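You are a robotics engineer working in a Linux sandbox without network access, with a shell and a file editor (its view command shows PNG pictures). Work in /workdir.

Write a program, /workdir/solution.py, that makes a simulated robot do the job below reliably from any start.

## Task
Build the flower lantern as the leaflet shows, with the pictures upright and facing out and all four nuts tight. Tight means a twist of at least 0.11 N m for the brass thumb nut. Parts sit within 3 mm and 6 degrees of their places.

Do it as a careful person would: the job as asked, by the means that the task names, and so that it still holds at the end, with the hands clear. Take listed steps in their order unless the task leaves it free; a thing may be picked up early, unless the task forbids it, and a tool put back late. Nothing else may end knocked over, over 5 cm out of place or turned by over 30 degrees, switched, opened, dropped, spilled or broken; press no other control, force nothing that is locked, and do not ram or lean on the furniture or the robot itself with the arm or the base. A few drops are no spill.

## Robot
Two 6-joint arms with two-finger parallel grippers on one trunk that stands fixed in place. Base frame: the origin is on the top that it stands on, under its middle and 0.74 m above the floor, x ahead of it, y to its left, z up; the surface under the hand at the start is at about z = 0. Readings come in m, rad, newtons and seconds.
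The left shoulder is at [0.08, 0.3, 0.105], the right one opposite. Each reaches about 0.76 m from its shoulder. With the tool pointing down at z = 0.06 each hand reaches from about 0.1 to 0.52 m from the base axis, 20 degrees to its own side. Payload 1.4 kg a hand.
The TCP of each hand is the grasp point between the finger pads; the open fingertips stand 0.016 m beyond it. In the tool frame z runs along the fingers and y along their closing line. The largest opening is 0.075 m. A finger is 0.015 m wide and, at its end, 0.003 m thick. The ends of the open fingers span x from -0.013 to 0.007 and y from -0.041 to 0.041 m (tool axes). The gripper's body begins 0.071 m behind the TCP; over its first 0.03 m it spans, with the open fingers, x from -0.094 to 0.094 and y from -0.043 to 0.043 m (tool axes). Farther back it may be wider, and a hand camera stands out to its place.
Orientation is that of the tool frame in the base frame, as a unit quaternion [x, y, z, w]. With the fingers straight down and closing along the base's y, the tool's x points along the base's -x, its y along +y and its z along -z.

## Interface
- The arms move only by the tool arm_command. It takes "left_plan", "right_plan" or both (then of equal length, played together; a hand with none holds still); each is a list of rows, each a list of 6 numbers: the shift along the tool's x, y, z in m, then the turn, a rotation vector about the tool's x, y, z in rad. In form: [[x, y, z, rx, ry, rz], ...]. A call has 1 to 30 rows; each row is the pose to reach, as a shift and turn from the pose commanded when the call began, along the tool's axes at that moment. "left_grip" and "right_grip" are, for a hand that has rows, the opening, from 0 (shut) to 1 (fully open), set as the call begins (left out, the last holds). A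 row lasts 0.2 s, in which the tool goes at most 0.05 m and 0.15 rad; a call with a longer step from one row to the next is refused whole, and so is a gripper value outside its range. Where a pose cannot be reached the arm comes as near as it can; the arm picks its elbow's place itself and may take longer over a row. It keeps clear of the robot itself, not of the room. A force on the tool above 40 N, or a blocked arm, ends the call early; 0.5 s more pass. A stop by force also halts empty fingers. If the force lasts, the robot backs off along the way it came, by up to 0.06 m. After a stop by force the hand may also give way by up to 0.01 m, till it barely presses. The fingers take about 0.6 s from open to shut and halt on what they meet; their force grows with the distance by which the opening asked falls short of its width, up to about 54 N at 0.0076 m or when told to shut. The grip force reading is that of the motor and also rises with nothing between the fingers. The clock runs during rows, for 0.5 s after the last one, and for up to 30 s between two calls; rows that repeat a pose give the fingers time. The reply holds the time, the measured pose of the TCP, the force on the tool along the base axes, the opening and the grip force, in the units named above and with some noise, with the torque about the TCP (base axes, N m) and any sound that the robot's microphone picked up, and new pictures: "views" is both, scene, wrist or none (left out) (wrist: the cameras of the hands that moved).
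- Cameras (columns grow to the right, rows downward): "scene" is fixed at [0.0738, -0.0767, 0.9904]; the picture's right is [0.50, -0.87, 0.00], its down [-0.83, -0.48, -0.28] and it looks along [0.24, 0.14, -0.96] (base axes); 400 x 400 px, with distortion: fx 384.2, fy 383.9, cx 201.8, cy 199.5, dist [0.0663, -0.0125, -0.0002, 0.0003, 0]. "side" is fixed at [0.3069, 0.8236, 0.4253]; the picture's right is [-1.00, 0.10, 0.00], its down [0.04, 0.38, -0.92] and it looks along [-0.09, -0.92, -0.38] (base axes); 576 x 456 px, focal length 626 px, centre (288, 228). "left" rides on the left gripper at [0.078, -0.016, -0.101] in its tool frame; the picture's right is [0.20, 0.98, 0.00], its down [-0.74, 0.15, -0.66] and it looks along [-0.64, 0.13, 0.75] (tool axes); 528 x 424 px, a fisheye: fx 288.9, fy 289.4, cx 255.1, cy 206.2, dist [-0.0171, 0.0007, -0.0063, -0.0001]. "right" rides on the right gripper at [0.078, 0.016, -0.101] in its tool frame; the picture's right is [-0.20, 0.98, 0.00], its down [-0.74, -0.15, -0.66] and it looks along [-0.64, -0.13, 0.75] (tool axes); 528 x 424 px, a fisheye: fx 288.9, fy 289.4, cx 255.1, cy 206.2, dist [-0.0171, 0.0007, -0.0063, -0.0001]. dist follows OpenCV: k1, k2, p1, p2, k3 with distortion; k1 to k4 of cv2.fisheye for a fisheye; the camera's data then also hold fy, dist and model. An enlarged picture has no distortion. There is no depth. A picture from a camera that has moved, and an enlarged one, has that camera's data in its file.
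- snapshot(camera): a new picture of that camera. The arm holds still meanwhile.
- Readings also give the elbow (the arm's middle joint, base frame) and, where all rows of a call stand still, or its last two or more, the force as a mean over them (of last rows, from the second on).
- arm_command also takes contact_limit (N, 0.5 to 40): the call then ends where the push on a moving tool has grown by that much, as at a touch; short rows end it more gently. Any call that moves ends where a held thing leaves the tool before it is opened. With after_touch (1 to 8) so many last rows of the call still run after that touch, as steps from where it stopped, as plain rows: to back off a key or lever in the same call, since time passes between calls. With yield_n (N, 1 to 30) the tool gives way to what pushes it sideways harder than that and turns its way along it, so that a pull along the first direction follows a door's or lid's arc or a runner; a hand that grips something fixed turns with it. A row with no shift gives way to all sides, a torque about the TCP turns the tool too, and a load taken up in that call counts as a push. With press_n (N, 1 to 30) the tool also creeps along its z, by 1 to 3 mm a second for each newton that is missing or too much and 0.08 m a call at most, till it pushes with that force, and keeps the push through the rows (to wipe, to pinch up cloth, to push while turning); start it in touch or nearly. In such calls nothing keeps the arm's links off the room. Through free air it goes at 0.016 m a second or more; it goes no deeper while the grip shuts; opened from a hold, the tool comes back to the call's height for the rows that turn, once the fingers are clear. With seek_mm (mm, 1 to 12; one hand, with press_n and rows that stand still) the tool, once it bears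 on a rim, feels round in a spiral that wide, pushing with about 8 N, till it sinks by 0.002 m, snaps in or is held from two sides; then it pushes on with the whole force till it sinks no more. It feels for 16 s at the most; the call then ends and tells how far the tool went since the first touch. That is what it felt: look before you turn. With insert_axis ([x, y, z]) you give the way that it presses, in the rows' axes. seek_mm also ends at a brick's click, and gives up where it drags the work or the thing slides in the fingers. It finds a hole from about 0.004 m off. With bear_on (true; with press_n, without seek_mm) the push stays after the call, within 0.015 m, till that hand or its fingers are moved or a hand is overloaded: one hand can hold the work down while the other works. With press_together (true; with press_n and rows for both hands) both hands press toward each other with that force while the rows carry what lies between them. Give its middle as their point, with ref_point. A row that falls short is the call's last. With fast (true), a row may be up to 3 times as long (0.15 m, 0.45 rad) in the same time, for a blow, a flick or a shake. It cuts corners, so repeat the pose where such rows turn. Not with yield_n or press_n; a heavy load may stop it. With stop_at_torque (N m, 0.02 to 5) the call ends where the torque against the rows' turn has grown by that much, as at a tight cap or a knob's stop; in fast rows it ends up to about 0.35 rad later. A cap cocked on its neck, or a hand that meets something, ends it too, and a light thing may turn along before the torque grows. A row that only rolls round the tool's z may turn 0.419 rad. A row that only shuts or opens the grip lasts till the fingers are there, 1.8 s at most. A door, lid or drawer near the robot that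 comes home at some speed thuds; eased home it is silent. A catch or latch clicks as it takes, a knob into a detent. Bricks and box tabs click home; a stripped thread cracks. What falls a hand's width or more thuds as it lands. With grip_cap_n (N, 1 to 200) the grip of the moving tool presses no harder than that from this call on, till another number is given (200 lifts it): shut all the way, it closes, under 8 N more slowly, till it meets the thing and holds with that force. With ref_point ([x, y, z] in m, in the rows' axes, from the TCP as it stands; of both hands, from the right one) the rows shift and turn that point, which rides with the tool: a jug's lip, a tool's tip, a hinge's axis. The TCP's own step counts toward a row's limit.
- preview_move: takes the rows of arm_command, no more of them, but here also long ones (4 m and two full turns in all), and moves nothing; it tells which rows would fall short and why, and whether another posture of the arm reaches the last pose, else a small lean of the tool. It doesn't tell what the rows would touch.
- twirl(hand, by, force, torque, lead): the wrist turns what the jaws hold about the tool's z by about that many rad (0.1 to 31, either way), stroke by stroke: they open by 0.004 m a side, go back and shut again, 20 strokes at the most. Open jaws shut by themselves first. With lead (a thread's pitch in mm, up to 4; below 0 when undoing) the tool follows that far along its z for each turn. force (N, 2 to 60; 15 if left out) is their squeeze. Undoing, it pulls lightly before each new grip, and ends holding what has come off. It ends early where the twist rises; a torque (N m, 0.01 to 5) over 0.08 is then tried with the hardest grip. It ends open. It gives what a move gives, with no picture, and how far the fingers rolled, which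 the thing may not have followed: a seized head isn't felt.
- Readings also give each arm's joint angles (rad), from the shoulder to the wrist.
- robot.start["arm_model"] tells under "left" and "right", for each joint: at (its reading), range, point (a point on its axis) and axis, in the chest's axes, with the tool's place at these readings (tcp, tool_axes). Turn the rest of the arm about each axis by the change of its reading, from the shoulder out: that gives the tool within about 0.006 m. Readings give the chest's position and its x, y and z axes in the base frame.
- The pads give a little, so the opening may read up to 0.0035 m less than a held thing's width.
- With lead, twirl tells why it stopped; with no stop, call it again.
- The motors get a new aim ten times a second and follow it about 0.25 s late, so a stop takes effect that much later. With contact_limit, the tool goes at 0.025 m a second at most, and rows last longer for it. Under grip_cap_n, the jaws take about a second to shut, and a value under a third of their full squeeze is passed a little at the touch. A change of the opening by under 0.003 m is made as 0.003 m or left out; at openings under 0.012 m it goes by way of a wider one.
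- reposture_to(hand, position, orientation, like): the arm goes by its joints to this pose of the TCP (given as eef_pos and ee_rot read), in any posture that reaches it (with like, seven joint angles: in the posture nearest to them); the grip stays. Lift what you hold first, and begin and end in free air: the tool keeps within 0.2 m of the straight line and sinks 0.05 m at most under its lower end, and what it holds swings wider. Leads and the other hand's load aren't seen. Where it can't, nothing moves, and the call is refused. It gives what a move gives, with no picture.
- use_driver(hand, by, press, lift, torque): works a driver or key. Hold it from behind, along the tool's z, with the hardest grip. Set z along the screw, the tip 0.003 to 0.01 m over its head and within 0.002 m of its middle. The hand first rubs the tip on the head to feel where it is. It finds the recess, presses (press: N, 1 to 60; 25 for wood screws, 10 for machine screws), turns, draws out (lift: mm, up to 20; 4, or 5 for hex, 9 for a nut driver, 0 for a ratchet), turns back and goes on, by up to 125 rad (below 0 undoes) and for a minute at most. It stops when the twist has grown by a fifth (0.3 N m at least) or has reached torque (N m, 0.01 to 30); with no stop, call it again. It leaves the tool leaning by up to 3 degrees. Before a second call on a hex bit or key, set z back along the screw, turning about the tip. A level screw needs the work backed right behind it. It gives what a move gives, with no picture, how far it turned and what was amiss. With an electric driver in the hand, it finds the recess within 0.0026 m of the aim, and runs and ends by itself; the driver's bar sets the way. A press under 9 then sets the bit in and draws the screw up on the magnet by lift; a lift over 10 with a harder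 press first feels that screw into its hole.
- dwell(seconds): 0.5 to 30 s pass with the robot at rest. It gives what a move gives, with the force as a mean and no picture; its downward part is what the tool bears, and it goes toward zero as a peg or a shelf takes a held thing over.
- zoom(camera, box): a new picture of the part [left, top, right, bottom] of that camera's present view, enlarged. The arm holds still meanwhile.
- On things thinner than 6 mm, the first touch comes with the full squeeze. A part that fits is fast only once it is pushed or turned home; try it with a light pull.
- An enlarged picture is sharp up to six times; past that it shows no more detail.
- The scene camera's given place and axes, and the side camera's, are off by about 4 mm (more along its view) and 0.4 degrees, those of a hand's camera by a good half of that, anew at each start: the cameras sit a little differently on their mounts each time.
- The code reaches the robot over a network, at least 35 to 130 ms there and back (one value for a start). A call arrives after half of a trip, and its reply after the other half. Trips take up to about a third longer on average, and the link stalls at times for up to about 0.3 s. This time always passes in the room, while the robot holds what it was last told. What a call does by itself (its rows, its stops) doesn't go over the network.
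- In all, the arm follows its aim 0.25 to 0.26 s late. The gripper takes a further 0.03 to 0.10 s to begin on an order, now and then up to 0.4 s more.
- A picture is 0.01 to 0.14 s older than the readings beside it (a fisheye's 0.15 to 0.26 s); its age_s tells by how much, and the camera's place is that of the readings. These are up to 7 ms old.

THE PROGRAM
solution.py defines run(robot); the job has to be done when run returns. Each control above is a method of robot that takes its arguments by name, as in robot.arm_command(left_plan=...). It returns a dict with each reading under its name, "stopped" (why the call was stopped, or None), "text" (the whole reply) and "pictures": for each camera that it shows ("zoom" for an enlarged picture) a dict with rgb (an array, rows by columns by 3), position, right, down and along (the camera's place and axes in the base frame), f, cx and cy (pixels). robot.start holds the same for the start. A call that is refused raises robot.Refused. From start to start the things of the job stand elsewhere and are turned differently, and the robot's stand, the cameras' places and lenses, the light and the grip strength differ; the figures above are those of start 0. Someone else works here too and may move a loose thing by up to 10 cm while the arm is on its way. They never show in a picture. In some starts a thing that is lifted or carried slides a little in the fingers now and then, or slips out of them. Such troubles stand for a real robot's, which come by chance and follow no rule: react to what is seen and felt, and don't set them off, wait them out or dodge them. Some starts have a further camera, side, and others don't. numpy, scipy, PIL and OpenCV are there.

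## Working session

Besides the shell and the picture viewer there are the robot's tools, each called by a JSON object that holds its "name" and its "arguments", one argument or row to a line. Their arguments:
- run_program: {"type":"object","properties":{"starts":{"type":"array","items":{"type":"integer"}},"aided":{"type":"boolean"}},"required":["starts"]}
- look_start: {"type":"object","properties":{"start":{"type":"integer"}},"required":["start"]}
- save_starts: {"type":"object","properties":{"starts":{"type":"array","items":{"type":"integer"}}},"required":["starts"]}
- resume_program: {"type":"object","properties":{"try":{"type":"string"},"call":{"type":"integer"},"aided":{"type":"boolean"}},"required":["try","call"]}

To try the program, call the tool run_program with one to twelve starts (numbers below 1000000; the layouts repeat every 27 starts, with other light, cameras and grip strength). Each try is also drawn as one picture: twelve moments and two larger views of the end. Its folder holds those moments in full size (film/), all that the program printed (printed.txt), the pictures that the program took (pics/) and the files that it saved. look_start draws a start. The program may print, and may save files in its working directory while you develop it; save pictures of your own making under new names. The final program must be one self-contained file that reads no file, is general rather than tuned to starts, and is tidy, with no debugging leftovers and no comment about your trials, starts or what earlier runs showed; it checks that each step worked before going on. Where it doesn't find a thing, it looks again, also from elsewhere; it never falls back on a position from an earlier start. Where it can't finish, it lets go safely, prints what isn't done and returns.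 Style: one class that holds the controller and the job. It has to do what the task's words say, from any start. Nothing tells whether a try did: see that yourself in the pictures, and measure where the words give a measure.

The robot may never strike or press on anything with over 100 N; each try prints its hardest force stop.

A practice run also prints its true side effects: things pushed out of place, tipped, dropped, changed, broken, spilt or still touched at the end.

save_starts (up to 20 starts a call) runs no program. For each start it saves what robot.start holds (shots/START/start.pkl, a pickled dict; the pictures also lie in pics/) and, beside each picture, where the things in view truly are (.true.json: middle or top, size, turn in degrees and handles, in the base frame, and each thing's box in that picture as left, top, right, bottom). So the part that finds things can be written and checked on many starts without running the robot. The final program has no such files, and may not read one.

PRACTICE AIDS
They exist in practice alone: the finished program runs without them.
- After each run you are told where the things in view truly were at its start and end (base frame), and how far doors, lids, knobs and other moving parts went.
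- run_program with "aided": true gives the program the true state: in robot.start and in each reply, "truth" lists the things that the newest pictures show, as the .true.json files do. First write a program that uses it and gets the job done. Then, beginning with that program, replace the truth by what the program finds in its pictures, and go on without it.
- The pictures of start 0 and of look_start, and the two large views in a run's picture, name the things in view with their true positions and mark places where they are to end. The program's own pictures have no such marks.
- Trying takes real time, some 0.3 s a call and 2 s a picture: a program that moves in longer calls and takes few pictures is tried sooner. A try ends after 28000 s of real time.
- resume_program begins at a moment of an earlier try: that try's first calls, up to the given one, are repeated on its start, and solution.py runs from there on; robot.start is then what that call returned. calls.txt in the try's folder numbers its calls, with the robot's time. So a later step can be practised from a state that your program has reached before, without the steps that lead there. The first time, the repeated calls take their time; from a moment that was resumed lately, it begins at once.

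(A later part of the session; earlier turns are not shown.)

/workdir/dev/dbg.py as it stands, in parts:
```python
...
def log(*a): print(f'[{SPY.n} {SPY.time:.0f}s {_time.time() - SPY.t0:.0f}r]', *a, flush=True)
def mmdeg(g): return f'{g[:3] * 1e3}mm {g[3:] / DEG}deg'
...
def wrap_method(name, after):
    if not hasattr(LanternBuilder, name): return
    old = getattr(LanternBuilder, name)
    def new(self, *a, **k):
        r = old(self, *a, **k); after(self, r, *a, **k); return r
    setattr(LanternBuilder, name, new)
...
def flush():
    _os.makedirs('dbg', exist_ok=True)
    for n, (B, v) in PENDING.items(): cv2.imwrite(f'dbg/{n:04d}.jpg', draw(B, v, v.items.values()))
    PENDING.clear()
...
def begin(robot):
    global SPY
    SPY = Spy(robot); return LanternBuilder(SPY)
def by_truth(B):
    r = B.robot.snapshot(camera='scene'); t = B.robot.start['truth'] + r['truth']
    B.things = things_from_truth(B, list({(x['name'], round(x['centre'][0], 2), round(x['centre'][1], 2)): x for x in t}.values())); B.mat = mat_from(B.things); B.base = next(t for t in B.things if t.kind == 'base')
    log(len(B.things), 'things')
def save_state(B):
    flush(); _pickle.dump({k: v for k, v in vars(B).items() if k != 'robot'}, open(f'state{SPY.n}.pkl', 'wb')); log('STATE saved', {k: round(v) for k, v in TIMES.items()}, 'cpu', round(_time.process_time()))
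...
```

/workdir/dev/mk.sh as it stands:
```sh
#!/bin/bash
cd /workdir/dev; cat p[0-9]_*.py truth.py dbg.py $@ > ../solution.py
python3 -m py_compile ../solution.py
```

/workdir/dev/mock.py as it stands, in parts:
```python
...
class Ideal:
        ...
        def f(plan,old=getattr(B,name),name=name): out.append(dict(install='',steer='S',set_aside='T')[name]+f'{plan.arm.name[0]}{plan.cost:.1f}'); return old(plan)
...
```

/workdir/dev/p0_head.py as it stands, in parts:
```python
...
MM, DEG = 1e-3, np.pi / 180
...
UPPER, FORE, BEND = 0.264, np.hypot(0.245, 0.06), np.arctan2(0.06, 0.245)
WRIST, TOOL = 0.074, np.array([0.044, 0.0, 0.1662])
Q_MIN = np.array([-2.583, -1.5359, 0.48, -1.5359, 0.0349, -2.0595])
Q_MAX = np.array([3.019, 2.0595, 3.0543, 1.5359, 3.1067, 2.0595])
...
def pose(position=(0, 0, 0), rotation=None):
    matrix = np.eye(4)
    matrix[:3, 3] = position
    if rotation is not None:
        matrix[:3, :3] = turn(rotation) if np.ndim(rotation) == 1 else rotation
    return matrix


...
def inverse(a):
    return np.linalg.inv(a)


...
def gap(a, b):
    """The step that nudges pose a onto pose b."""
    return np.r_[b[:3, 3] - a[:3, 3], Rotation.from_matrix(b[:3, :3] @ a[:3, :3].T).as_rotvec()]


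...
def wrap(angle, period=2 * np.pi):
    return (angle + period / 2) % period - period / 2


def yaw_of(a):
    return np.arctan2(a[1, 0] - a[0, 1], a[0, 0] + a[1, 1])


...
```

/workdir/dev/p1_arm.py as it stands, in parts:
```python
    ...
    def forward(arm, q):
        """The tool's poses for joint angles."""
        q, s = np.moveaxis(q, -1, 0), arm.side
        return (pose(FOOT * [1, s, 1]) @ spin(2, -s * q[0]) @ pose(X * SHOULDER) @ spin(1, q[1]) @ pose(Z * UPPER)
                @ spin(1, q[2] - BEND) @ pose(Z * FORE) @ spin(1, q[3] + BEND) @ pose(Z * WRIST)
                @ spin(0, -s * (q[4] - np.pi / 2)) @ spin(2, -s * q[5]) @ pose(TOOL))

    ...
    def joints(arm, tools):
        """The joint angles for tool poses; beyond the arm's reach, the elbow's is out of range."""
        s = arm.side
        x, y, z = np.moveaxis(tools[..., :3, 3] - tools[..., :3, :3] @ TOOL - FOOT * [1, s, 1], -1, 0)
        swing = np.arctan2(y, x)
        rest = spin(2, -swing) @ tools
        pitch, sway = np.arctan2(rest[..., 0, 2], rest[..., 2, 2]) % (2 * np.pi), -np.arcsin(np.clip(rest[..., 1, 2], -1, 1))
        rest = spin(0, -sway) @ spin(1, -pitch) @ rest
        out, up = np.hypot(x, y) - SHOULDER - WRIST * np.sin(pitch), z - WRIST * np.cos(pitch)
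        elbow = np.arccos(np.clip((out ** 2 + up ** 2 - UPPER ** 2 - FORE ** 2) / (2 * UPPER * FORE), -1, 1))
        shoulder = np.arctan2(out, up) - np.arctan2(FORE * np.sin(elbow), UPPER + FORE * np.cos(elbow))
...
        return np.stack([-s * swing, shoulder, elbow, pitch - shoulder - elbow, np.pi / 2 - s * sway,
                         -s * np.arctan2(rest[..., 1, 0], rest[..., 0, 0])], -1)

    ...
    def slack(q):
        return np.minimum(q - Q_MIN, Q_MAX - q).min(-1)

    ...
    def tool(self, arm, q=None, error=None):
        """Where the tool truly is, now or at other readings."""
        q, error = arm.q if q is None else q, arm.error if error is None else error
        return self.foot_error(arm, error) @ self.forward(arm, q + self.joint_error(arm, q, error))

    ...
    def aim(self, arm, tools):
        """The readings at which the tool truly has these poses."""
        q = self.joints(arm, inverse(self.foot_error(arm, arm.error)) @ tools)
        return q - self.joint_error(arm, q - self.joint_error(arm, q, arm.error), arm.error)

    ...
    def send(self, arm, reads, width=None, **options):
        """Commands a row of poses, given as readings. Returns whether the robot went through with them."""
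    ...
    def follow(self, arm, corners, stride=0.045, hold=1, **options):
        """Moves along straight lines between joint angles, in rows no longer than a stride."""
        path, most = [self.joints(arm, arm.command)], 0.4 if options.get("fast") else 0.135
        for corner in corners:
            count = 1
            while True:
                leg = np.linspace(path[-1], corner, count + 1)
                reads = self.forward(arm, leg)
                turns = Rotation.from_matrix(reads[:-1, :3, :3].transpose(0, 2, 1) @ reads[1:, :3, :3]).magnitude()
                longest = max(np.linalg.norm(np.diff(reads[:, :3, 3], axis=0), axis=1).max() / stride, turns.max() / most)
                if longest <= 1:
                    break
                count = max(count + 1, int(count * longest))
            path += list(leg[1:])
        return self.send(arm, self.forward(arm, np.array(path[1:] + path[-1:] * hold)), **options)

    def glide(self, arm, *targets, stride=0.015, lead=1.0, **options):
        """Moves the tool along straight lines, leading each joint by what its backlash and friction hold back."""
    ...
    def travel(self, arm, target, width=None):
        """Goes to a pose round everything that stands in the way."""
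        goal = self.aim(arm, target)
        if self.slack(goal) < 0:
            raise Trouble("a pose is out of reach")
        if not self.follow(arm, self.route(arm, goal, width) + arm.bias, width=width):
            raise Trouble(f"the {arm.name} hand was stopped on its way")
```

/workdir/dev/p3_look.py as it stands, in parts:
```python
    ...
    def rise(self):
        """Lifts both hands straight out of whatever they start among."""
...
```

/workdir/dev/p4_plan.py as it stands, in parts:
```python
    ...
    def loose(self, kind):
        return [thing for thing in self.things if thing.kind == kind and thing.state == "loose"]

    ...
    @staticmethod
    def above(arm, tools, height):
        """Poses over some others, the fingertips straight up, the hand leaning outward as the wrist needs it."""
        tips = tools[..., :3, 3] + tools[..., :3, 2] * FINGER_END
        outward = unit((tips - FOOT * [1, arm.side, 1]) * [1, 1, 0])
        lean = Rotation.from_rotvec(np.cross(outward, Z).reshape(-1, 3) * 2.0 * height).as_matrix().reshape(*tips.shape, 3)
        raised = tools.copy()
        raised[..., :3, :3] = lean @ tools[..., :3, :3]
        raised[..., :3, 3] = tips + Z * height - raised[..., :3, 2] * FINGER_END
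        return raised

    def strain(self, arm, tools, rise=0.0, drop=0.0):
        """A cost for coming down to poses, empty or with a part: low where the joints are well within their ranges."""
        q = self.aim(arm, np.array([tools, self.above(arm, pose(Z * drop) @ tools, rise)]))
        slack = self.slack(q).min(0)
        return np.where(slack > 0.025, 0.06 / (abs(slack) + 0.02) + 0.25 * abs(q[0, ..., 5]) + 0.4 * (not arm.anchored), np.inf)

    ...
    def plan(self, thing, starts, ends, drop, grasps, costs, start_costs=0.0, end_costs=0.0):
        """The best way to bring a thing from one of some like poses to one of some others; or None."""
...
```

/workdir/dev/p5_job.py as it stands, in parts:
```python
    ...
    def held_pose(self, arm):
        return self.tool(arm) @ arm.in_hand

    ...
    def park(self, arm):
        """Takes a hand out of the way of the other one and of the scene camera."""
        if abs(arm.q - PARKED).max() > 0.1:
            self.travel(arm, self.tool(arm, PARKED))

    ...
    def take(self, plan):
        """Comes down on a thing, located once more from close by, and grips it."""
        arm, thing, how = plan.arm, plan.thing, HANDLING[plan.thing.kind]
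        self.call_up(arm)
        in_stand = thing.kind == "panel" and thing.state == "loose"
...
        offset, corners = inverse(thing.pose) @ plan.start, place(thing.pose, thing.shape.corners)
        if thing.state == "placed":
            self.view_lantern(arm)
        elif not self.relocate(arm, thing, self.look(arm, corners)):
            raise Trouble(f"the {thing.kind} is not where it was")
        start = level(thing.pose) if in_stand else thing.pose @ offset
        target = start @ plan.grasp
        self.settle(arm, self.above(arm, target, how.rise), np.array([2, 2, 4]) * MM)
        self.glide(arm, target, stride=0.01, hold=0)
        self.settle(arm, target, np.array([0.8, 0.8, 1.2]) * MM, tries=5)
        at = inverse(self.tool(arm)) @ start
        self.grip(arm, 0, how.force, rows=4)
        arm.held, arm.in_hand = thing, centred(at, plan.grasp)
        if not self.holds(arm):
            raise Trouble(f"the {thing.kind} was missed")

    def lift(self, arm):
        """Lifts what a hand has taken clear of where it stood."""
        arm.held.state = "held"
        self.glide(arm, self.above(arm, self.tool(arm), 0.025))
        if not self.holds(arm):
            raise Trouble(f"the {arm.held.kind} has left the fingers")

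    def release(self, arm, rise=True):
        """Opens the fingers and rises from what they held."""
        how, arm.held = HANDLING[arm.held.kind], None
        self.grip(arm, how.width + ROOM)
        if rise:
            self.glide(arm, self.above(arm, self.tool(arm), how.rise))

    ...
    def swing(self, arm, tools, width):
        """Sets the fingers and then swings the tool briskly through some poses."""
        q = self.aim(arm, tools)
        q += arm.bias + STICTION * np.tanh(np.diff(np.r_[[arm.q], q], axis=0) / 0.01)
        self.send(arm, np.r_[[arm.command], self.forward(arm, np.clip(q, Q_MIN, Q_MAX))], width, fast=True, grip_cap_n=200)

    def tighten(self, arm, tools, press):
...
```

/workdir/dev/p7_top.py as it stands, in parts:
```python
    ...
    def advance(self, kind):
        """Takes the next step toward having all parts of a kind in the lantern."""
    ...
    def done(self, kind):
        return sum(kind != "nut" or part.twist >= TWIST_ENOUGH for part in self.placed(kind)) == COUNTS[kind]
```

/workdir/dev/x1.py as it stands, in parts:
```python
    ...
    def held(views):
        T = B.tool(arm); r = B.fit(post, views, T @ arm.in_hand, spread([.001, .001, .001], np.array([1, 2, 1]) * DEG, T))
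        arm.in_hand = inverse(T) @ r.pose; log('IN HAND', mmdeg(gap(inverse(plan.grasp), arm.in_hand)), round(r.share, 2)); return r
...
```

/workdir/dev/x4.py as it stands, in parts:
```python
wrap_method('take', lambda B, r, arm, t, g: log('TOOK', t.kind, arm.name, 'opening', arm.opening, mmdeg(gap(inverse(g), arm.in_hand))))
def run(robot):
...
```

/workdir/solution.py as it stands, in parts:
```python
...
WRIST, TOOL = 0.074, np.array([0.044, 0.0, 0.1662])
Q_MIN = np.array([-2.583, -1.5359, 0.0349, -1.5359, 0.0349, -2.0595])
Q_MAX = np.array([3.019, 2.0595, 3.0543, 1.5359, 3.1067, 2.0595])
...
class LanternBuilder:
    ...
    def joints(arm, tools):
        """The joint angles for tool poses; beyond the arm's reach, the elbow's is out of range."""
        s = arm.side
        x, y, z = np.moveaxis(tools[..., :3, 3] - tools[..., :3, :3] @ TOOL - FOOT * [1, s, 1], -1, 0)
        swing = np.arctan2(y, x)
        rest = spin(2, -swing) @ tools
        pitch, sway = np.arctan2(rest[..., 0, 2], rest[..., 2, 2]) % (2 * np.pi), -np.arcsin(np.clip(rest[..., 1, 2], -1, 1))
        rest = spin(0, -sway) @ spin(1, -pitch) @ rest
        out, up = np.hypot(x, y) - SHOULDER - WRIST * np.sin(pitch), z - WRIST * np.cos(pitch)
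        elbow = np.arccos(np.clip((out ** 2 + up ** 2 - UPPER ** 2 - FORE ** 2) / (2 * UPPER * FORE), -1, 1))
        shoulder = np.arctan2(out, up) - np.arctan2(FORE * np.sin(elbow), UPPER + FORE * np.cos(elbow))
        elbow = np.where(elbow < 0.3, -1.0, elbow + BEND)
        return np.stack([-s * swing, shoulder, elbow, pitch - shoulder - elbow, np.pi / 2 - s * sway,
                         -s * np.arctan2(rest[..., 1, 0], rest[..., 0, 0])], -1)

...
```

```bash
cd /workdir/dev; cat p[0-9]_*.py | sed -n '1420p;1208p'; python3 - <<'E'
s=open('p0_head.py').read()
s=s.replace("Q_MIN = np.array([-2.583, -1.5359, 0.0349,","Q_MIN = np.array([-2.583, -1.5359, 0.48,")
open('p0_head.py','w').write(s)
s=open('p1_arm.py').read()
s=s.replace("        elbow = np.where(elbow < 0.3, -1.0, elbow + BEND)\n","        elbow = elbow + BEND\n")
open('p1_arm.py','w').write(s)
s=open('p5_job.py').read()
s=s.replace('''        self.travel(arm, pose(-0.04 * in_stand * thing.pose[:3, 1]) @ self.above(arm, plan.start @ plan.grasp, how.rise), how.gape)
''','''        lookouts = np.array([pose(-back * in_stand * thing.pose[:3, 1]) for back in (0.04, 0.03, 0.02, 0.01, 0.0)])
        lookouts = lookouts @ self.above(arm, plan.start @ plan.grasp, how.rise)
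        self.travel(arm, lookouts[np.argmax(np.minimum(self.slack(self.aim(arm, lookouts)), 0.02))], how.gape)
''')
open('p5_job.py','w').write(s)
E
```

```text
        self.travel(arm, pose(-0.04 * in_stand * thing.pose[:3, 1]) @ self.above(arm, plan.start @ plan.grasp, how.rise), how.gape)
                    self.glide(arm, self.above(arm, self.tool(arm), 0.03))
```

```bash
cd /workdir/dev; python3 - <<'E'
s=open('p4_plan.py').read()
s=s.replace("def above(arm, tools, height):","def above(arm, tools, height, lean=2.0):")
s=s.replace("""        lean = Rotation.from_rotvec(np.cross(outward, Z).reshape(-1, 3) * 2.0 * height).as_matrix().reshape(*tips.shape, 3)
        raised = tools.copy()
        raised[..., :3, :3] = lean @ tools[..., :3, :3]
""","""        leans = Rotation.from_rotvec(np.cross(outward, Z).reshape(-1, 3) * lean * height).as_matrix()
        raised = tools.copy()
        raised[..., :3, :3] = leans.reshape(*tips.shape, 3) @ tools[..., :3, :3]
""")
s=s.replace('''    def strain(self''','''    def reachable(self, arm, tools):
        """The first of some poses that an arm reaches with ease, or else the one that it reaches best."""
        return tools[np.argmax(np.minimum(self.slack(self.aim(arm, np.array(tools))), 0.02))]

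    def strain(self''')
open('p4_plan.py','w').write(s)
s=open('p5_job.py').read()
s=s.replace('''        lookouts = np.array([pose(-back * in_stand * thing.pose[:3, 1]) for back in (0.04, 0.03, 0.02, 0.01, 0.0)])
        lookouts = lookouts @ self.above(arm, plan.start @ plan.grasp, how.rise)
        self.travel(arm, lookouts[np.argmax(np.minimum(self.slack(self.aim(arm, lookouts)), 0.02))], how.gape)
''','''        top = self.above(arm, plan.start @ plan.grasp, how.rise)
        lookouts = [pose(-back * in_stand * thing.pose[:3, 1]) @ top for back in (0.04, 0.03, 0.02, 0.01, 0.0)]
        self.travel(arm, self.reachable(arm, lookouts), how.gape)
''')
s=s.replace('''    def lift(self, arm):''','''    def withdraw(self, arm, height):
        """Raises the fingertips straight up."""
        tops = [self.above(arm, self.tool(arm), height, lean) for lean in (2, 3, 1, 4, 0, 6, -2)]
        self.glide(arm, self.reachable(arm, tops))

    def lift(self, arm):''')
s=s.replace("self.glide(arm, self.above(arm, self.tool(arm), 0.025))","self.withdraw(arm, 0.025)")
s=s.replace("self.glide(arm, self.above(arm, self.tool(arm), how.rise))","self.withdraw(arm, how.rise)")
s=s.replace("self.glide(arm, self.above(arm, self.tool(arm), 0.03))","self.withdraw(arm, 0.03)")
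open('p5_job.py','w').write(s)
E
(python3 mock.py 0 1 2 3 4 5 6 7 8 9 10 11 12 > m1.txt &  python3 mock.py 13 14 16 17 18 19 20 21 22 23 24 25 26 > m2.txt; wait); cat m1.txt m2.txt | grep FAIL;  (SEED=1 python3 mock.py 0 1 2 3 4 5 6 7 8 9 10 11 12 > m1.txt &  SEED=1 python3 mock.py 13 14 16 17 18 19 20 21 22 23 24 25 26 > m2.txt; wait); echo; cat m1.txt m2.txt | grep FAIL
```

```text
26 676s 350c 85l cpu11 can: r1.6 pos: r0.9 r0.9 r0.9 r1.0 pan: r0.9 Sr8.8 r1.3 r1.8 Sr1.6 r1.1 fra: r0.7 nut: r2.1 r2.3 r2.3 r2.8 FAIL AssertionError(array([-0.  ,  0.  ,  0.  ,  0.23, -0.01,  0.39])) advance:1451 fasten:1445 screw:1421 swing:1380 send:476 arm_command:20
```

```bash
cd /workdir/dev; python3 - <<'E'
s=open('p5_job.py').read()
s=s.replace('''        self.send(arm, np.r_[[arm.command], self.forward(arm, np.clip(q, Q_MIN, Q_MAX))], width, fast=True, grip_cap_n=200)
''','''        corners = np.r_[[self.joints(arm, arm.command)], np.clip(q, Q_MIN, Q_MAX)]
        self.follow(arm, corners, stride=0.14, hold=0, width=width, fast=True, grip_cap_n=200)
''')
open('p5_job.py','w').write(s)
s=open('p1_arm.py').read()
s=s.replace('0.4 if options.get("fast")','0.435 if options.get("fast")')
open('p1_arm.py','w').write(s)
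s=open('dbg.py').read()
s=s[:s.index("wrap_method('take'")] if "wrap_method('take'" in s else s
open('dbg.py','w').write(s)
E
cat > xh.py <<'E'
def before_method(name, before):
    old = getattr(LanternBuilder, name)
    def new(self, *a, **k):
        before(self, *a, **k); return old(self, *a, **k)
    setattr(LanternBuilder, name, new)
def _lean(G): return round(np.arctan2(-G[2, 0], -G[2, 2]) / DEG)
for _n in ('install', 'steer', 'set_aside'):
    before_method(_n, lambda B, p, _n=_n: log('==', _n.upper(), p.thing.kind, p.arm.name, 'at', p.start[:3, 3] * 1e3, 'lean', _lean(p.grasp), 'cost', round(p.cost, 1), *((f'turn {wrap(yaw_of(p.bases[-1]) - yaw_of(B.base.pose)) / DEG:.0f}', (p.bases[-1] - B.base.pose)[:2, 3] * 1e3) if _n == 'steer' else ())))
wrap_method('take', lambda B, r, p: log('TOOK', p.thing.kind, 'opening', p.arm.opening, mmdeg(gap(inverse(p.grasp), p.arm.in_hand))))
wrap_method('enter', lambda B, r, arm, *a: log('   lag', round(r * 1e3, 1), 'F', arm.force))
wrap_method('sight', lambda B, g, arm, seat: log('   REL', arm.held.kind, mmdeg(gap(g, B.held_pose(arm))), 'F', arm.force))
wrap_method('tighten', lambda B, r, *a: log('   TWIST', round(r, 3)))
wrap_method('install', lambda B, r, p: log('   SEATED', p.thing.kind, mmdeg(gap(p.thing.seat, p.thing.on_base))))
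wrap_method('steer', lambda B, r, p: log('   STEERED', mmdeg(gap(p.bases[-1], B.base.pose))))
def _refit(B, r, arm, thing, *a):
    if thing.kind == 'nut' and thing.state == 'placed': log('   nut', r, mmdeg(gap(thing.seat, thing.on_base))[:22])
wrap_method('refit', _refit)
def true(B, *names, low=.0):
    seen = {}
    for cam in ('scene', 'side'):
        if cam in CAMS or cam == 'scene':
            try: seen.update({(t['name'], tuple(t['centre'])): t for t in B.robot.snapshot(camera=cam).get('truth', [])})
            except Exception: pass
    for t in seen.values():
        if any(t['name'].endswith(n) for n in names) and t['centre'][2] > low: log('      TRUE', t['name'], t['centre'], t['yaw'], t['tilt'])
CAMS = ('side',)
KINDS = ('candle', 'post', 'panel', 'frame', 'nut', 'roof')
def job(B):
    try:
        for kind in KINDS:
            while not B.done(kind):
                B.advance(kind); save_state(B)
        for a in B.arms.values(): B.park(a)
        log('ALL DONE')
    except Exception as e:
        log('FAILED', repr(e), ' '.join(f'{f.name}:{f.lineno}' for f in _tb.extract_tb(e.__traceback__)[1:] if f.name != 'new')); save_state(B)
        true(B, *KINDS, 'base')
    finally: flush()
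E
cat > x7.py <<'E'
def run(robot):
    global VERBOSE
    VERBOSE = 2
    B = begin(robot); by_truth(B); B.rise()
    for a in B.arms.values(): B.park(a)
    by_truth(B); log({k: len(B.loose(k)) for k in KINDS}); save_state(B)
    job(B)
E
SEED=0 python3 mock.py 26 | cut -c1-200; ./mk.sh xh.py x7.py; free -m
```

```text
26 774s 397c 91l cpu13 can: r1.6 pos: r0.9 r0.9 r0.9 r1.0 pan: r0.9 Sr8.7 r1.3 r1.8 Sr1.6 r1.1 fra: r0.7 nut: r2.0 r2.3 r2.3 r2.8 roo: r0.7
               total        used        free      shared  buff/cache   available
Mem:            3984         368        3511          13         326        3616
Swap:              0           0           0
```

{"name": "run_program", "arguments": {
  "starts": [3,8,10,18],
  "aided": true
}}

```text
start 3: the program ran to its end; ended at 965 s after 735 calls; force stops 0; side effects: lantern nut1 is still touched; picture: runs/023_start3/film.png
truly, at the start (base frame, m): lantern base middle [0.315, 0.1, 0.077], turned -90.0 degrees; battery candle middle [0.344, -0.179, 0.04], turned -77.0 degrees; grooved corner post middle [0.219, 0.225, 0.06], turned -90.0 degrees; grooved corner post middle [0.283, 0.225, 0.06], turned -90.0 degrees; grooved corner post middle [0.347, 0.225, 0.06], turned -90.0 degrees; grooved corner post middle [0.411, 0.225, 0.06], turned -90.0 degrees; flower panel middle [0.222, 0.325, 0.056], turned -90.0 degrees; flower panel middle [0.286, 0.325, 0.056], turned -90.0 degrees; flower panel middle [0.35, 0.325, 0.056], turned -90.0 degrees; flower panel middle [0.414, 0.325, 0.056], turned -90.0 degrees; lantern top frame middle [0.375, -0.06, 0.022], turned -90.0 degrees; lantern roof middle [0.099, -0.082, 0.021], turned -75.0 degrees; brass thumb nut middle [0.422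, 0.052, 0.016], turned -63.0 degrees; brass thumb nut middle [0.24, -0.116, 0.016], turned 104.0 degrees; brass thumb nut middle [0.229, 0.04, 0.016], turned 89.0 degrees; brass thumb nut middle [0.224, -0.065, 0.016], turned -143.0 degrees
truly, at the end (base frame, m): lantern base middle [0.325, 0.122, 0.077], turned -39.0 degrees; battery candle middle [0.325, 0.123, 0.056], turned -9.0 degrees; grooved corner post middle [0.332, 0.059, 0.076], turned -39.0 degrees; grooved corner post middle [0.317, 0.186, 0.076], turned -39.0 degrees; grooved corner post middle [0.261, 0.115, 0.076], turned -39.0 degrees; grooved corner post middle [0.388, 0.129, 0.076], turned -35.0 degrees; flower panel middle [0.29, 0.151, 0.079], turned -129.0 degrees; flower panel middle [0.36, 0.094, 0.079], turned 51.0 degrees; flower panel middle [0.297, 0.088, 0.079], turned -38.0 degrees; flower panel middle [0.353, 0.158, 0.079], turned 141.0 degrees; lantern top frame middle [0.325, 0.122, 0.131], turned -129.0 degrees; lantern roof middle [0.099, -0.082, 0.021], turned -75.0 degrees; brass thumb nut middle [0.389, 0.13, 0.154], turned -137.0 degrees; brass thumb nut middle [0.332, 0.059, 0.142], turned 90.0 degrees; brass thumb nut middle [0.262, 0.115, 0.142], turned 74.0 degrees; brass thumb nut middle [0.318, 0.186, 0.142], turned -142.0 degrees
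 0.09 -0.  ]deg 1.0 sd [ 1.49  0.98  1.15]
[711 945s 1971r]    fit frame placed [ 0.04 -0.19  0.1 ]mm [-0.02 -0.   -0.13]deg share 0.88 84 sd [ 0.12  0.08  0.14]
[711 945s 1971r]    fit base loose [ 0.12  0.17  0.01]mm [-0.01  0.    0.15]deg share 0.7 33 sd [ 0.24  0.24  0.21]
[711 945s 1971r]    fit nut held [-0.01 -0.03 -0.01]mm [-0.15 -0.42 -0.01]deg share 0.7 144 sd [ 0.34  0.1   0.27]
[711 945s 1971r]    REL nut [-1.19  0.82 15.07]mm [ 0.03 -0.13 -0.03]deg F [ 2.  -1.1  0.3]
[718 952s 1985r]    lag 7.5 F [ 0.1 -0.6  4.8]
[721 953s 1991r]    grid left [ 0.09 -0.17  0.49]mm [ 0.01  0.09 -0.06]deg 1.0 sd [ 1.41  0.95  1.05]
[721 953s 1991r]    fit frame placed [ 0.02 -0.13  0.03]mm [-0.02  0.   -0.09]deg share 0.88 85 sd [ 0.11  0.08  0.13]
[721 953s 1991r]    fit base loose [ 0.1   0.17  0.  ]mm [-0.01  0.    0.13]deg share 0.71 35 sd [ 0.23  0.24  0.21]
[721 953s 1991r]    fit nut held [ 0.06 -0.    0.01]mm [-0.04 -0.17 -0.  ]deg share 0.69 144 sd [ 0.33  0.1   0.27]
[721 953s 1991r]    REL nut [-0.05  0.27 14.8 ]mm [ 0.08 -0.09 -0.  ]deg F [ 0.2  1.3 -0.7]
[732 964s 2015r]    lag 7.8 F [ 0.5 -1.   6.1]
[733 964s 2017r] FAILED Trouble('the nut does not go into its place') advance:1467 install:1366 insert:1358
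[733 964s 2017r] STATE saved {'snapshot': 1, 'arm_command': 1768, 'zoom': 174} cpu 54
[735 964s 2018r]       TRUE lantern base [0.325, 0.122, 0.077] -39.0 0
[735 964s 2018r]       TRUE battery candle [0.325, 0.123, 0.056] -9.0 0
[735 964s 2018r]       TRUE grooved corner post [0.332, 0.059, 0.076] -39.0 0
[735 964s 2018r]       TRUE grooved corner post [0.317, 0.186, 0.076] -39.0 0
[735 964s 2018r]       TRUE grooved corner post [0.261, 0.115, 0.076] -39.0 0
[735 964s 2018r]       TRUE grooved corner post [0.388, 0.129, 0.076] -35.0 0
[735 964s 2018r]       TRUE flower panel [0.29, 0.151, 0.079] -129.0 0
[735 964s 2018r]       TRUE flower panel [0.36, 0.094, 0.079] 51.0 0
[735 964s 2018r]       TRUE flower panel [0.297, 0.088, 0.079] -38.0 0
[735 964s 2018r]       TRUE flower panel [0.353, 0.158, 0.079] 141.0 0
[735 964s 2018r]       TRUE lantern top frame [0.325, 0.122, 0.131] -129.0 0
[735 964s 2018r]       TRUE lantern roof [0.099, -0.082, 0.021] -75.0 0
[735 964s 2018r]       TRUE brass thumb nut [0.389, 0.13, 0.154] -137.0 1
[735 964s 2018r]       TRUE brass thumb nut [0.332, 0.059, 0.142] 90.0 0
[735 964s 2018r]       TRUE brass thumb nut [0.262, 0.115, 0.142] 74.0 0
[735 964s 2018r]       TRUE brass thumb nut [0.318, 0.186, 0.142] -142.0 0

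start 8: the program ran to its end; ended at 449 s after 459 calls; force stops 0; side effects: lantern panel1 is still touched; picture: runs/023_start8/film.png
truly, at the start (base frame, m): lantern base middle [0.367, -0.249, 0.077], turned -93.0 degrees; battery candle middle [0.36, -0.505, 0.04], turned 123.0 degrees; grooved corner post middle [0.271, -0.12, 0.06], turned -91.0 degrees; grooved corner post middle [0.335, -0.121, 0.06], turned -91.0 degrees; grooved corner post middle [0.399, -0.122, 0.06], turned -91.0 degrees; grooved corner post middle [0.463, -0.123, 0.06], turned -91.0 degrees; flower panel middle [0.275, -0.02, 0.056], turned -91.0 degrees; flower panel middle [0.339, -0.021, 0.056], turned -91.0 degrees; flower panel middle [0.403, -0.022, 0.056], turned -91.0 degrees; flower panel middle [0.467, -0.023, 0.056], turned -91.0 degrees; lantern top frame middle [0.453, -0.398, 0.022], turned -95.0 degrees; lantern roof middle [0.257, -0.57, 0.027], turned 24.0 degrees; brass thumb nut middle [0.477, -0.299, 0.016], turned -75.0 degrees; brass thumb nut middle [0.328, -0.435, 0.016], turned -109.0 degrees; brass thumb nut middle [0.285, -0.352, 0.016], turned 59.0 degrees; brass thumb nut middle [0.227, -0.447, 0.016], turned -155.0 degrees
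truly, at the end (base frame, m): lantern base middle [0.36, -0.259, 0.077], turned -86.0 degrees; battery candle middle [0.361, -0.259, 0.056], turned -176.0 degrees; grooved corner post middle [0.319, -0.307, 0.076], turned -86.0 degrees; grooved corner post middle [0.409, -0.301, 0.076], turned -86.0 degrees; grooved corner post middle [0.402, -0.211, 0.076], turned -86.0 degrees; grooved corner post middle [0.313, -0.218, 0.076], turned -86.0 degrees; flower panel middle [0.346, -0.212, 0.18], turned -177.0 degrees; flower panel middle [0.341, -0.022, 0.056], turned -91.0 degrees; flower panel middle [0.405, -0.023, 0.056], turned -91.0 degrees; flower panel middle [0.469, -0.024, 0.056], turned -91.0 degrees; lantern top frame middle [0.453, -0.399, 0.022], turned -95.0 degrees; lantern roof middle [0.257, -0.573, 0.027], turned 22.0 degrees; brass thumb nut middle [0.477, -0.3, 0.016], turned -75.0 degrees; brass thumb nut middle [0.328, -0.435, 0.016], turned -109.0 degrees; brass thumb nut middle [0.285, -0.353, 0.016], turned 59.0 degrees; brass thumb nut middle [0.227, -0.448, 0.016], turned -155.0 degrees
re 0.85 174 sd [ 0.14  0.1   0.18]
[409 405s 1121r]    fit post placed [ 0.13  0.45  0.02]mm [-0.01  0.   -0.18]deg share 0.66 114 sd [ 0.23  0.13  0.18]
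[409 405s 1121r]    REL panel [-1.21  1.37 99.36]mm [-0.08  0.65 -0.31]deg F [ 1.9  1.5  1.3]
[420 415s 1151r]    lag 1.6 F [ 0.8  1.7  0.8]
[431 425s 1184r]    lag 4.6 F [-1.1 -0.7  3.3]
[434 427s 1192r]    grid right [ 0.23  0.52  0.08]mm [ 0.07  0.01  0.04]deg 1.0 sd [ 0.34  0.36  0.26]
[434 427s 1192r]    fit base loose [-0.47 -0.85  0.08]mm [ 0.04 -0.01  0.55]deg share 0.71 262 sd [ 0.08  0.08  0.14]
[434 427s 1192r]    fit panel held [ 0.3   0.   -0.03]mm [-0.   -0.1   0.05]deg share 0.92 136 sd [ 1.1   0.25  0.46]
[434 427s 1192r]    fit post placed [ 0.51 -0.28  0.09]mm [ 0.02  0.02 -0.16]deg share 0.83 175 sd [ 0.14  0.1   0.18]
[434 427s 1192r]    fit post placed [ 0.17  0.4   0.03]mm [-0.01  0.    0.18]deg share 0.78 116 sd [ 0.22  0.12  0.18]
[434 427s 1192r]    REL panel [-2.12  1.29 98.79]mm [-0.17  1.   -0.34]deg F [-0.6  0.6  0. ]
[445 437s 1228r]    lag 1.4 F [ 0.8  1.6  2.3]
[456 447s 1264r]    lag 4.4 F [-0.7  1.1  2.7]
[457 448s 1271r] FAILED Trouble('the panel does not go into its place') advance:1467 install:1366 insert:1358
[457 448s 1271r] STATE saved {'snapshot': 1, 'arm_command': 1154, 'zoom': 83} cpu 25
[459 448s 1272r]       TRUE lantern base [0.36, -0.259, 0.077] -86.0 0
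[459 448s 1272r]       TRUE battery candle [0.361, -0.259, 0.056] -176.0 0
[459 448s 1272r]       TRUE grooved corner post [0.319, -0.307, 0.076] -86.0 0
[459 448s 1272r]       TRUE grooved corner post [0.409, -0.301, 0.076] -86.0 0
[459 448s 1272r]       TRUE grooved corner post [0.402, -0.211, 0.076] -86.0 0
[459 448s 1272r]       TRUE grooved corner post [0.313, -0.218, 0.076] -86.0 0
[459 448s 1272r]       TRUE flower panel [0.346, -0.212, 0.18] -177.0 5
[459 448s 1272r]       TRUE flower panel [0.341, -0.022, 0.056] -91.0 6
[459 448s 1272r]       TRUE flower panel [0.405, -0.023, 0.056] -91.0 6
[459 448s 1272r]       TRUE flower panel [0.469, -0.024, 0.056] -91.0 6
[459 448s 1272r]       TRUE lantern top frame [0.453, -0.399, 0.022] -95.0 0
[459 448s 1272r]       TRUE lantern roof [0.257, -0.573, 0.027] 22.0 11
[459 448s 1272r]       TRUE brass thumb nut [0.477, -0.3, 0.016] -75.0 0
[459 448s 1272r]       TRUE brass thumb nut [0.328, -0.435, 0.016] -109.0 0
[459 448s 1272r]       TRUE brass thumb nut [0.285, -0.353, 0.016] 59.0 0
[459 448s 1272r]       TRUE brass thumb nut [0.227, -0.448, 0.016] -155.0 0

start 10: the program ran to its end; ended at 433 s after 394 calls; force stops 0; side effects: lantern panel4 is still touched; picture: runs/023_start10/film.png
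truly, at the start (base frame, m): lantern base middle [0.365, -0.25, 0.077], turned -90.0 degrees; battery candle middle [0.379, -0.523, 0.04], turned 61.0 degrees; grooved corner post middle [0.269, -0.125, 0.06], turned -90.0 degrees; grooved corner post middle [0.333, -0.125, 0.06], turned -90.0 degrees; grooved corner post middle [0.397, -0.125, 0.06], turned -90.0 degrees; grooved corner post middle [0.461, -0.125, 0.06], turned -90.0 degrees; flower panel middle [0.272, -0.025, 0.056], turned -90.0 degrees; flower panel middle [0.336, -0.025, 0.056], turned -90.0 degrees; flower panel middle [0.4, -0.025, 0.056], turned -90.0 degrees; flower panel middle [0.464, -0.025, 0.056], turned -90.0 degrees; lantern top frame middle [0.46, -0.406, 0.022], turned 79.0 degrees; lantern roof middle [0.284, -0.474, 0.03], turned -177.0 degrees; brass thumb nut middle [0.472, -0.276, 0.016], turned 97.0 degrees; brass thumb nut middle [0.33, -0.398, 0.016], turned -172.0 degrees; brass thumb nut middle [0.274, -0.362, 0.016], turned 144.0 degrees; brass thumb nut middle [0.193, -0.534, 0.007], turned 62.0 degrees
truly, at the end (base frame, m): lantern base middle [0.329, -0.227, 0.077], turned 38.0 degrees; battery candle middle [0.329, -0.227, 0.056], turned -113.0 degrees; grooved corner post middle [0.392, -0.234, 0.076], turned 38.0 degrees; grooved corner post middle [0.336, -0.165, 0.076], turned 39.0 degrees; grooved corner post middle [0.322, -0.291, 0.076], turned 39.0 degrees; grooved corner post middle [0.266, -0.219, 0.076], turned 38.0 degrees; flower panel middle [0.294, -0.256, 0.079], turned -53.0 degrees; flower panel middle [0.358, -0.262, 0.079], turned 39.0 degrees; flower panel middle [0.364, -0.199, 0.079], turned 130.0 degrees; flower panel middle [0.3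, -0.193, 0.182], turned -142.0 degrees; lantern top frame middle [0.46, -0.406, 0.022], turned 79.0 degrees; lantern roof middle [0.284, -0.474, 0.03], turned -177.0 degrees; brass thumb nut middle [0.472, -0.276, 0.016], turned 97.0 degrees; brass thumb nut middle [0.33, -0.398, 0.016], turned -172.0 degrees; brass thumb nut middle [0.274, -0.362, 0.016], turned 144.0 degrees; brass thumb nut middle [0.193, -0.534, 0.007], turned 62.0 degrees
 0.25  0.19  0.45]
[366 410s 930r]    fit post placed [ 0.05  1.01  0.06]mm [-0.04  0.    0.01]deg share 0.87 172 sd [ 0.13  0.1   0.18]
[366 410s 930r]    fit post placed [-0.3  -0.05 -0.05]mm [-0.   -0.02  1.23]deg share 0.77 130 sd [ 0.18  0.16  0.18]
[366 410s 930r]    REL panel [   1.82    0.68  103.29]mm [-0.33  0.09  0.1 ]deg F [ 0.1  0.2  1.1]
[377 420s 959r]    lag 3.6 F [ 1.4  0.8  2.8]
[380 421s 965r]    grid right [ 0.04 -0.28  0.08]mm [-0.02 -0.01 -0.09]deg 1.0 sd [ 0.46  0.36  0.25]
[380 421s 966r]    fit base loose [-0.    0.1   0.07]mm [-0.01 -0.   -0.02]deg share 0.66 219 sd [ 0.12  0.1   0.16]
[380 421s 966r]    fit panel held [ 0.58  0.19 -0.06]mm [ 0.06 -0.23 -0.03]deg share 0.86 152 sd [ 0.92  0.51  0.48]
[380 421s 966r]    fit post placed [ 0.    0.96  0.05]mm [-0.04 -0.   -0.12]deg share 0.84 178 sd [ 0.14  0.11  0.18]
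[380 421s 966r]    fit post placed [-0.29 -0.07 -0.05]mm [-0.   -0.02  1.27]deg share 0.75 102 sd [ 0.18  0.17  0.18]
[380 421s 966r]    REL panel [ -3.56  -0.08 102.71]mm [-0.2   0.11 -0.32]deg F [-1.1 -0.7 -0.9]
[391 432s 997r]    lag 3.6 F [ 0.6 -0.7  2.6]
[392 433s 1000r] FAILED Trouble('the panel does not go into its place') advance:1467 install:1366 insert:1358
[392 433s 1000r] STATE saved {'snapshot': 1, 'arm_command': 841, 'zoom': 113} cpu 33
[394 433s 1001r]       TRUE lantern base [0.329, -0.227, 0.077] 38.0 0
[394 433s 1001r]       TRUE battery candle [0.329, -0.227, 0.056] -113.0 0
[394 433s 1001r]       TRUE grooved corner post [0.392, -0.234, 0.076] 38.0 0
[394 433s 1001r]       TRUE grooved corner post [0.336, -0.165, 0.076] 39.0 0
[394 433s 1001r]       TRUE grooved corner post [0.322, -0.291, 0.076] 39.0 0
[394 433s 1001r]       TRUE grooved corner post [0.266, -0.219, 0.076] 38.0 0
[394 433s 1001r]       TRUE flower panel [0.294, -0.256, 0.079] -53.0 0
[394 433s 1001r]       TRUE flower panel [0.358, -0.262, 0.079] 39.0 0
[394 433s 1001r]       TRUE flower panel [0.364, -0.199, 0.079] 130.0 0
[394 433s 1001r]       TRUE flower panel [0.3, -0.193, 0.182] -142.0 2
[394 433s 1001r]       TRUE lantern top frame [0.46, -0.406, 0.022] 79.0 0
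[394 433s 1001r]       TRUE lantern roof [0.284, -0.474, 0.03] -177.0 0
[394 433s 1001r]       TRUE brass thumb nut [0.472, -0.276, 0.016] 97.0 0
[394 433s 1001r]       TRUE brass thumb nut [0.33, -0.398, 0.016] -172.0 0
[394 433s 1001r]       TRUE brass thumb nut [0.274, -0.362, 0.016] 144.0 0
[394 433s 1001r]       TRUE brass thumb nut [0.193, -0.534, 0.007] 62.0 180

start 18: the program ran to its end; ended at 395 s after 358 calls; force stops 0; side effects: lantern panel2 is still touched; picture: runs/023_start18/film.png
truly, at the start (base frame, m): lantern base middle [0.322, 0.109, 0.077], turned -23.0 degrees; battery candle middle [0.464, -0.177, 0.04], turned -52.0 degrees; grooved corner post middle [0.269, 0.225, 0.06], turned -90.0 degrees; grooved corner post middle [0.333, 0.225, 0.06], turned -90.0 degrees; grooved corner post middle [0.397, 0.225, 0.06], turned -90.0 degrees; grooved corner post middle [0.461, 0.225, 0.06], turned -90.0 degrees; flower panel middle [0.272, 0.325, 0.056], turned -90.0 degrees; flower panel middle [0.336, 0.325, 0.056], turned -90.0 degrees; flower panel middle [0.4, 0.325, 0.056], turned -90.0 degrees; flower panel middle [0.464, 0.325, 0.056], turned -90.0 degrees; lantern top frame middle [0.425, -0.06, 0.022], turned -90.0 degrees; lantern roof middle [0.156, -0.102, 0.021], turned -47.0 degrees; brass thumb nut middle [0.487, 0.075, 0.016], turned 34.0 degrees; brass thumb nut middle [0.325, -0.131, 0.016], turned 39.0 degrees; brass thumb nut middle [0.261, -0.01, 0.016], turned 90.0 degrees; brass thumb nut middle [0.281, -0.242, 0.007], turned 99.0 degrees
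truly, at the end (base frame, m): lantern base middle [0.322, 0.109, 0.077], turned -23.0 degrees; battery candle middle [0.322, 0.11, 0.056], turned -38.0 degrees; grooved corner post middle [0.298, 0.169, 0.076], turned -112.0 degrees; grooved corner post middle [0.381, 0.133, 0.076], turned -114.0 degrees; grooved corner post middle [0.262, 0.086, 0.076], turned -113.0 degrees; grooved corner post middle [0.346, 0.051, 0.076], turned -113.0 degrees; flower panel middle [0.34, 0.151, 0.079], turned 157.0 degrees; flower panel middle [0.302, 0.07, 0.184], turned -22.0 degrees; flower panel middle [0.401, 0.325, 0.056], turned -90.0 degrees; flower panel middle [0.465, 0.325, 0.056], turned -90.0 degrees; lantern top frame middle [0.425, -0.06, 0.022], turned -90.0 degrees; lantern roof middle [0.156, -0.102, 0.021], turned -47.0 degrees; brass thumb nut middle [0.487, 0.075, 0.016], turned 34.0 degrees; brass thumb nut middle [0.325, -0.131, 0.016], turned 39.0 degrees; brass thumb nut middle [0.261, -0.01, 0.016], turned 90.0 degrees; brass thumb nut middle [0.281, -0.242, 0.007], turned 99.0 degrees
.05]deg share 0.93 148 sd [ 0.23  0.18  0.42]
[338 377s 825r]    fit post placed [-0.07  0.16  0.03]mm [-0.01 -0.    0.1 ]deg share 0.92 176 sd [ 0.14  0.09  0.17]
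[338 377s 825r]    fit post placed [ 0.41  0.4   0.07]mm [-0.01  0.01 -0.39]deg share 0.82 122 sd [ 0.22  0.14  0.17]
[338 377s 825r]    REL panel [  1.62  -0.86 103.12]mm [-0.32 -0.25  0.21]deg F [-1.2  0.9 -1.6]
[345 385s 846r]    lag 3.5 F [ 0.9 -0.1  1.4]
[348 386s 855r]    grid left [-0.31 -0.44  0.2 ]mm [-0.04  0.06 -0.05]deg 0.98 sd [ 0.25  0.22  0.18]
[348 386s 855r]    fit base loose [ 0.02  0.16  0.01]mm [ 0.02 -0.01 -0.09]deg share 0.84 260 sd [ 0.08  0.08  0.13]
[348 386s 855r]    fit panel held [ 0.02 -0.   -0.03]mm [-0.03 -0.    0.05]deg share 0.87 150 sd [ 0.93  0.28  0.46]
[348 386s 855r]    fit post placed [-0.1   0.05  0.02]mm [-0.   -0.01  0.15]deg share 0.91 178 sd [ 0.14  0.09  0.17]
[348 386s 855r]    fit post placed [ 0.38  0.38  0.06]mm [-0.02  0.01 -0.33]deg share 0.87 100 sd [ 0.21  0.14  0.17]
[348 386s 855r]    REL panel [ -2.29  -1.82 103.98]mm [-0.53  0.21  0.16]deg F [-1.7  0.1 -1. ]
[355 394s 877r]    lag 3.4 F [ 1.1 -1.5  2.6]
[356 395s 881r] FAILED Trouble('the panel does not go into its place') advance:1467 install:1366 insert:1358
[356 395s 881r] STATE saved {'snapshot': 1, 'arm_command': 735, 'zoom': 107} cpu 27
[358 395s 883r]       TRUE lantern base [0.322, 0.109, 0.077] -23.0 0
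[358 395s 883r]       TRUE battery candle [0.322, 0.11, 0.056] -38.0 0
[358 395s 883r]       TRUE grooved corner post [0.298, 0.169, 0.076] -112.0 0
[358 395s 883r]       TRUE grooved corner post [0.381, 0.133, 0.076] -114.0 0
[358 395s 883r]       TRUE grooved corner post [0.262, 0.086, 0.076] -113.0 0
[358 395s 883r]       TRUE grooved corner post [0.346, 0.051, 0.076] -113.0 0
[358 395s 883r]       TRUE flower panel [0.34, 0.151, 0.079] 157.0 0
[358 395s 883r]       TRUE flower panel [0.302, 0.07, 0.184] -22.0 1
[358 395s 883r]       TRUE flower panel [0.401, 0.325, 0.056] -90.0 6
[358 395s 883r]       TRUE flower panel [0.465, 0.325, 0.056] -90.0 6
[358 395s 883r]       TRUE lantern top frame [0.425, -0.06, 0.022] -90.0 0
[358 395s 883r]       TRUE lantern roof [0.156, -0.102, 0.021] -47.0 0
[358 395s 883r]       TRUE brass thumb nut [0.487, 0.075, 0.016] 34.0 0
[358 395s 883r]       TRUE brass thumb nut [0.325, -0.131, 0.016] 39.0 0
[358 395s 883r]       TRUE brass thumb nut [0.261, -0.01, 0.016] 90.0 0
[358 395s 883r]       TRUE brass thumb nut [0.281, -0.242, 0.007] 99.0 180
```

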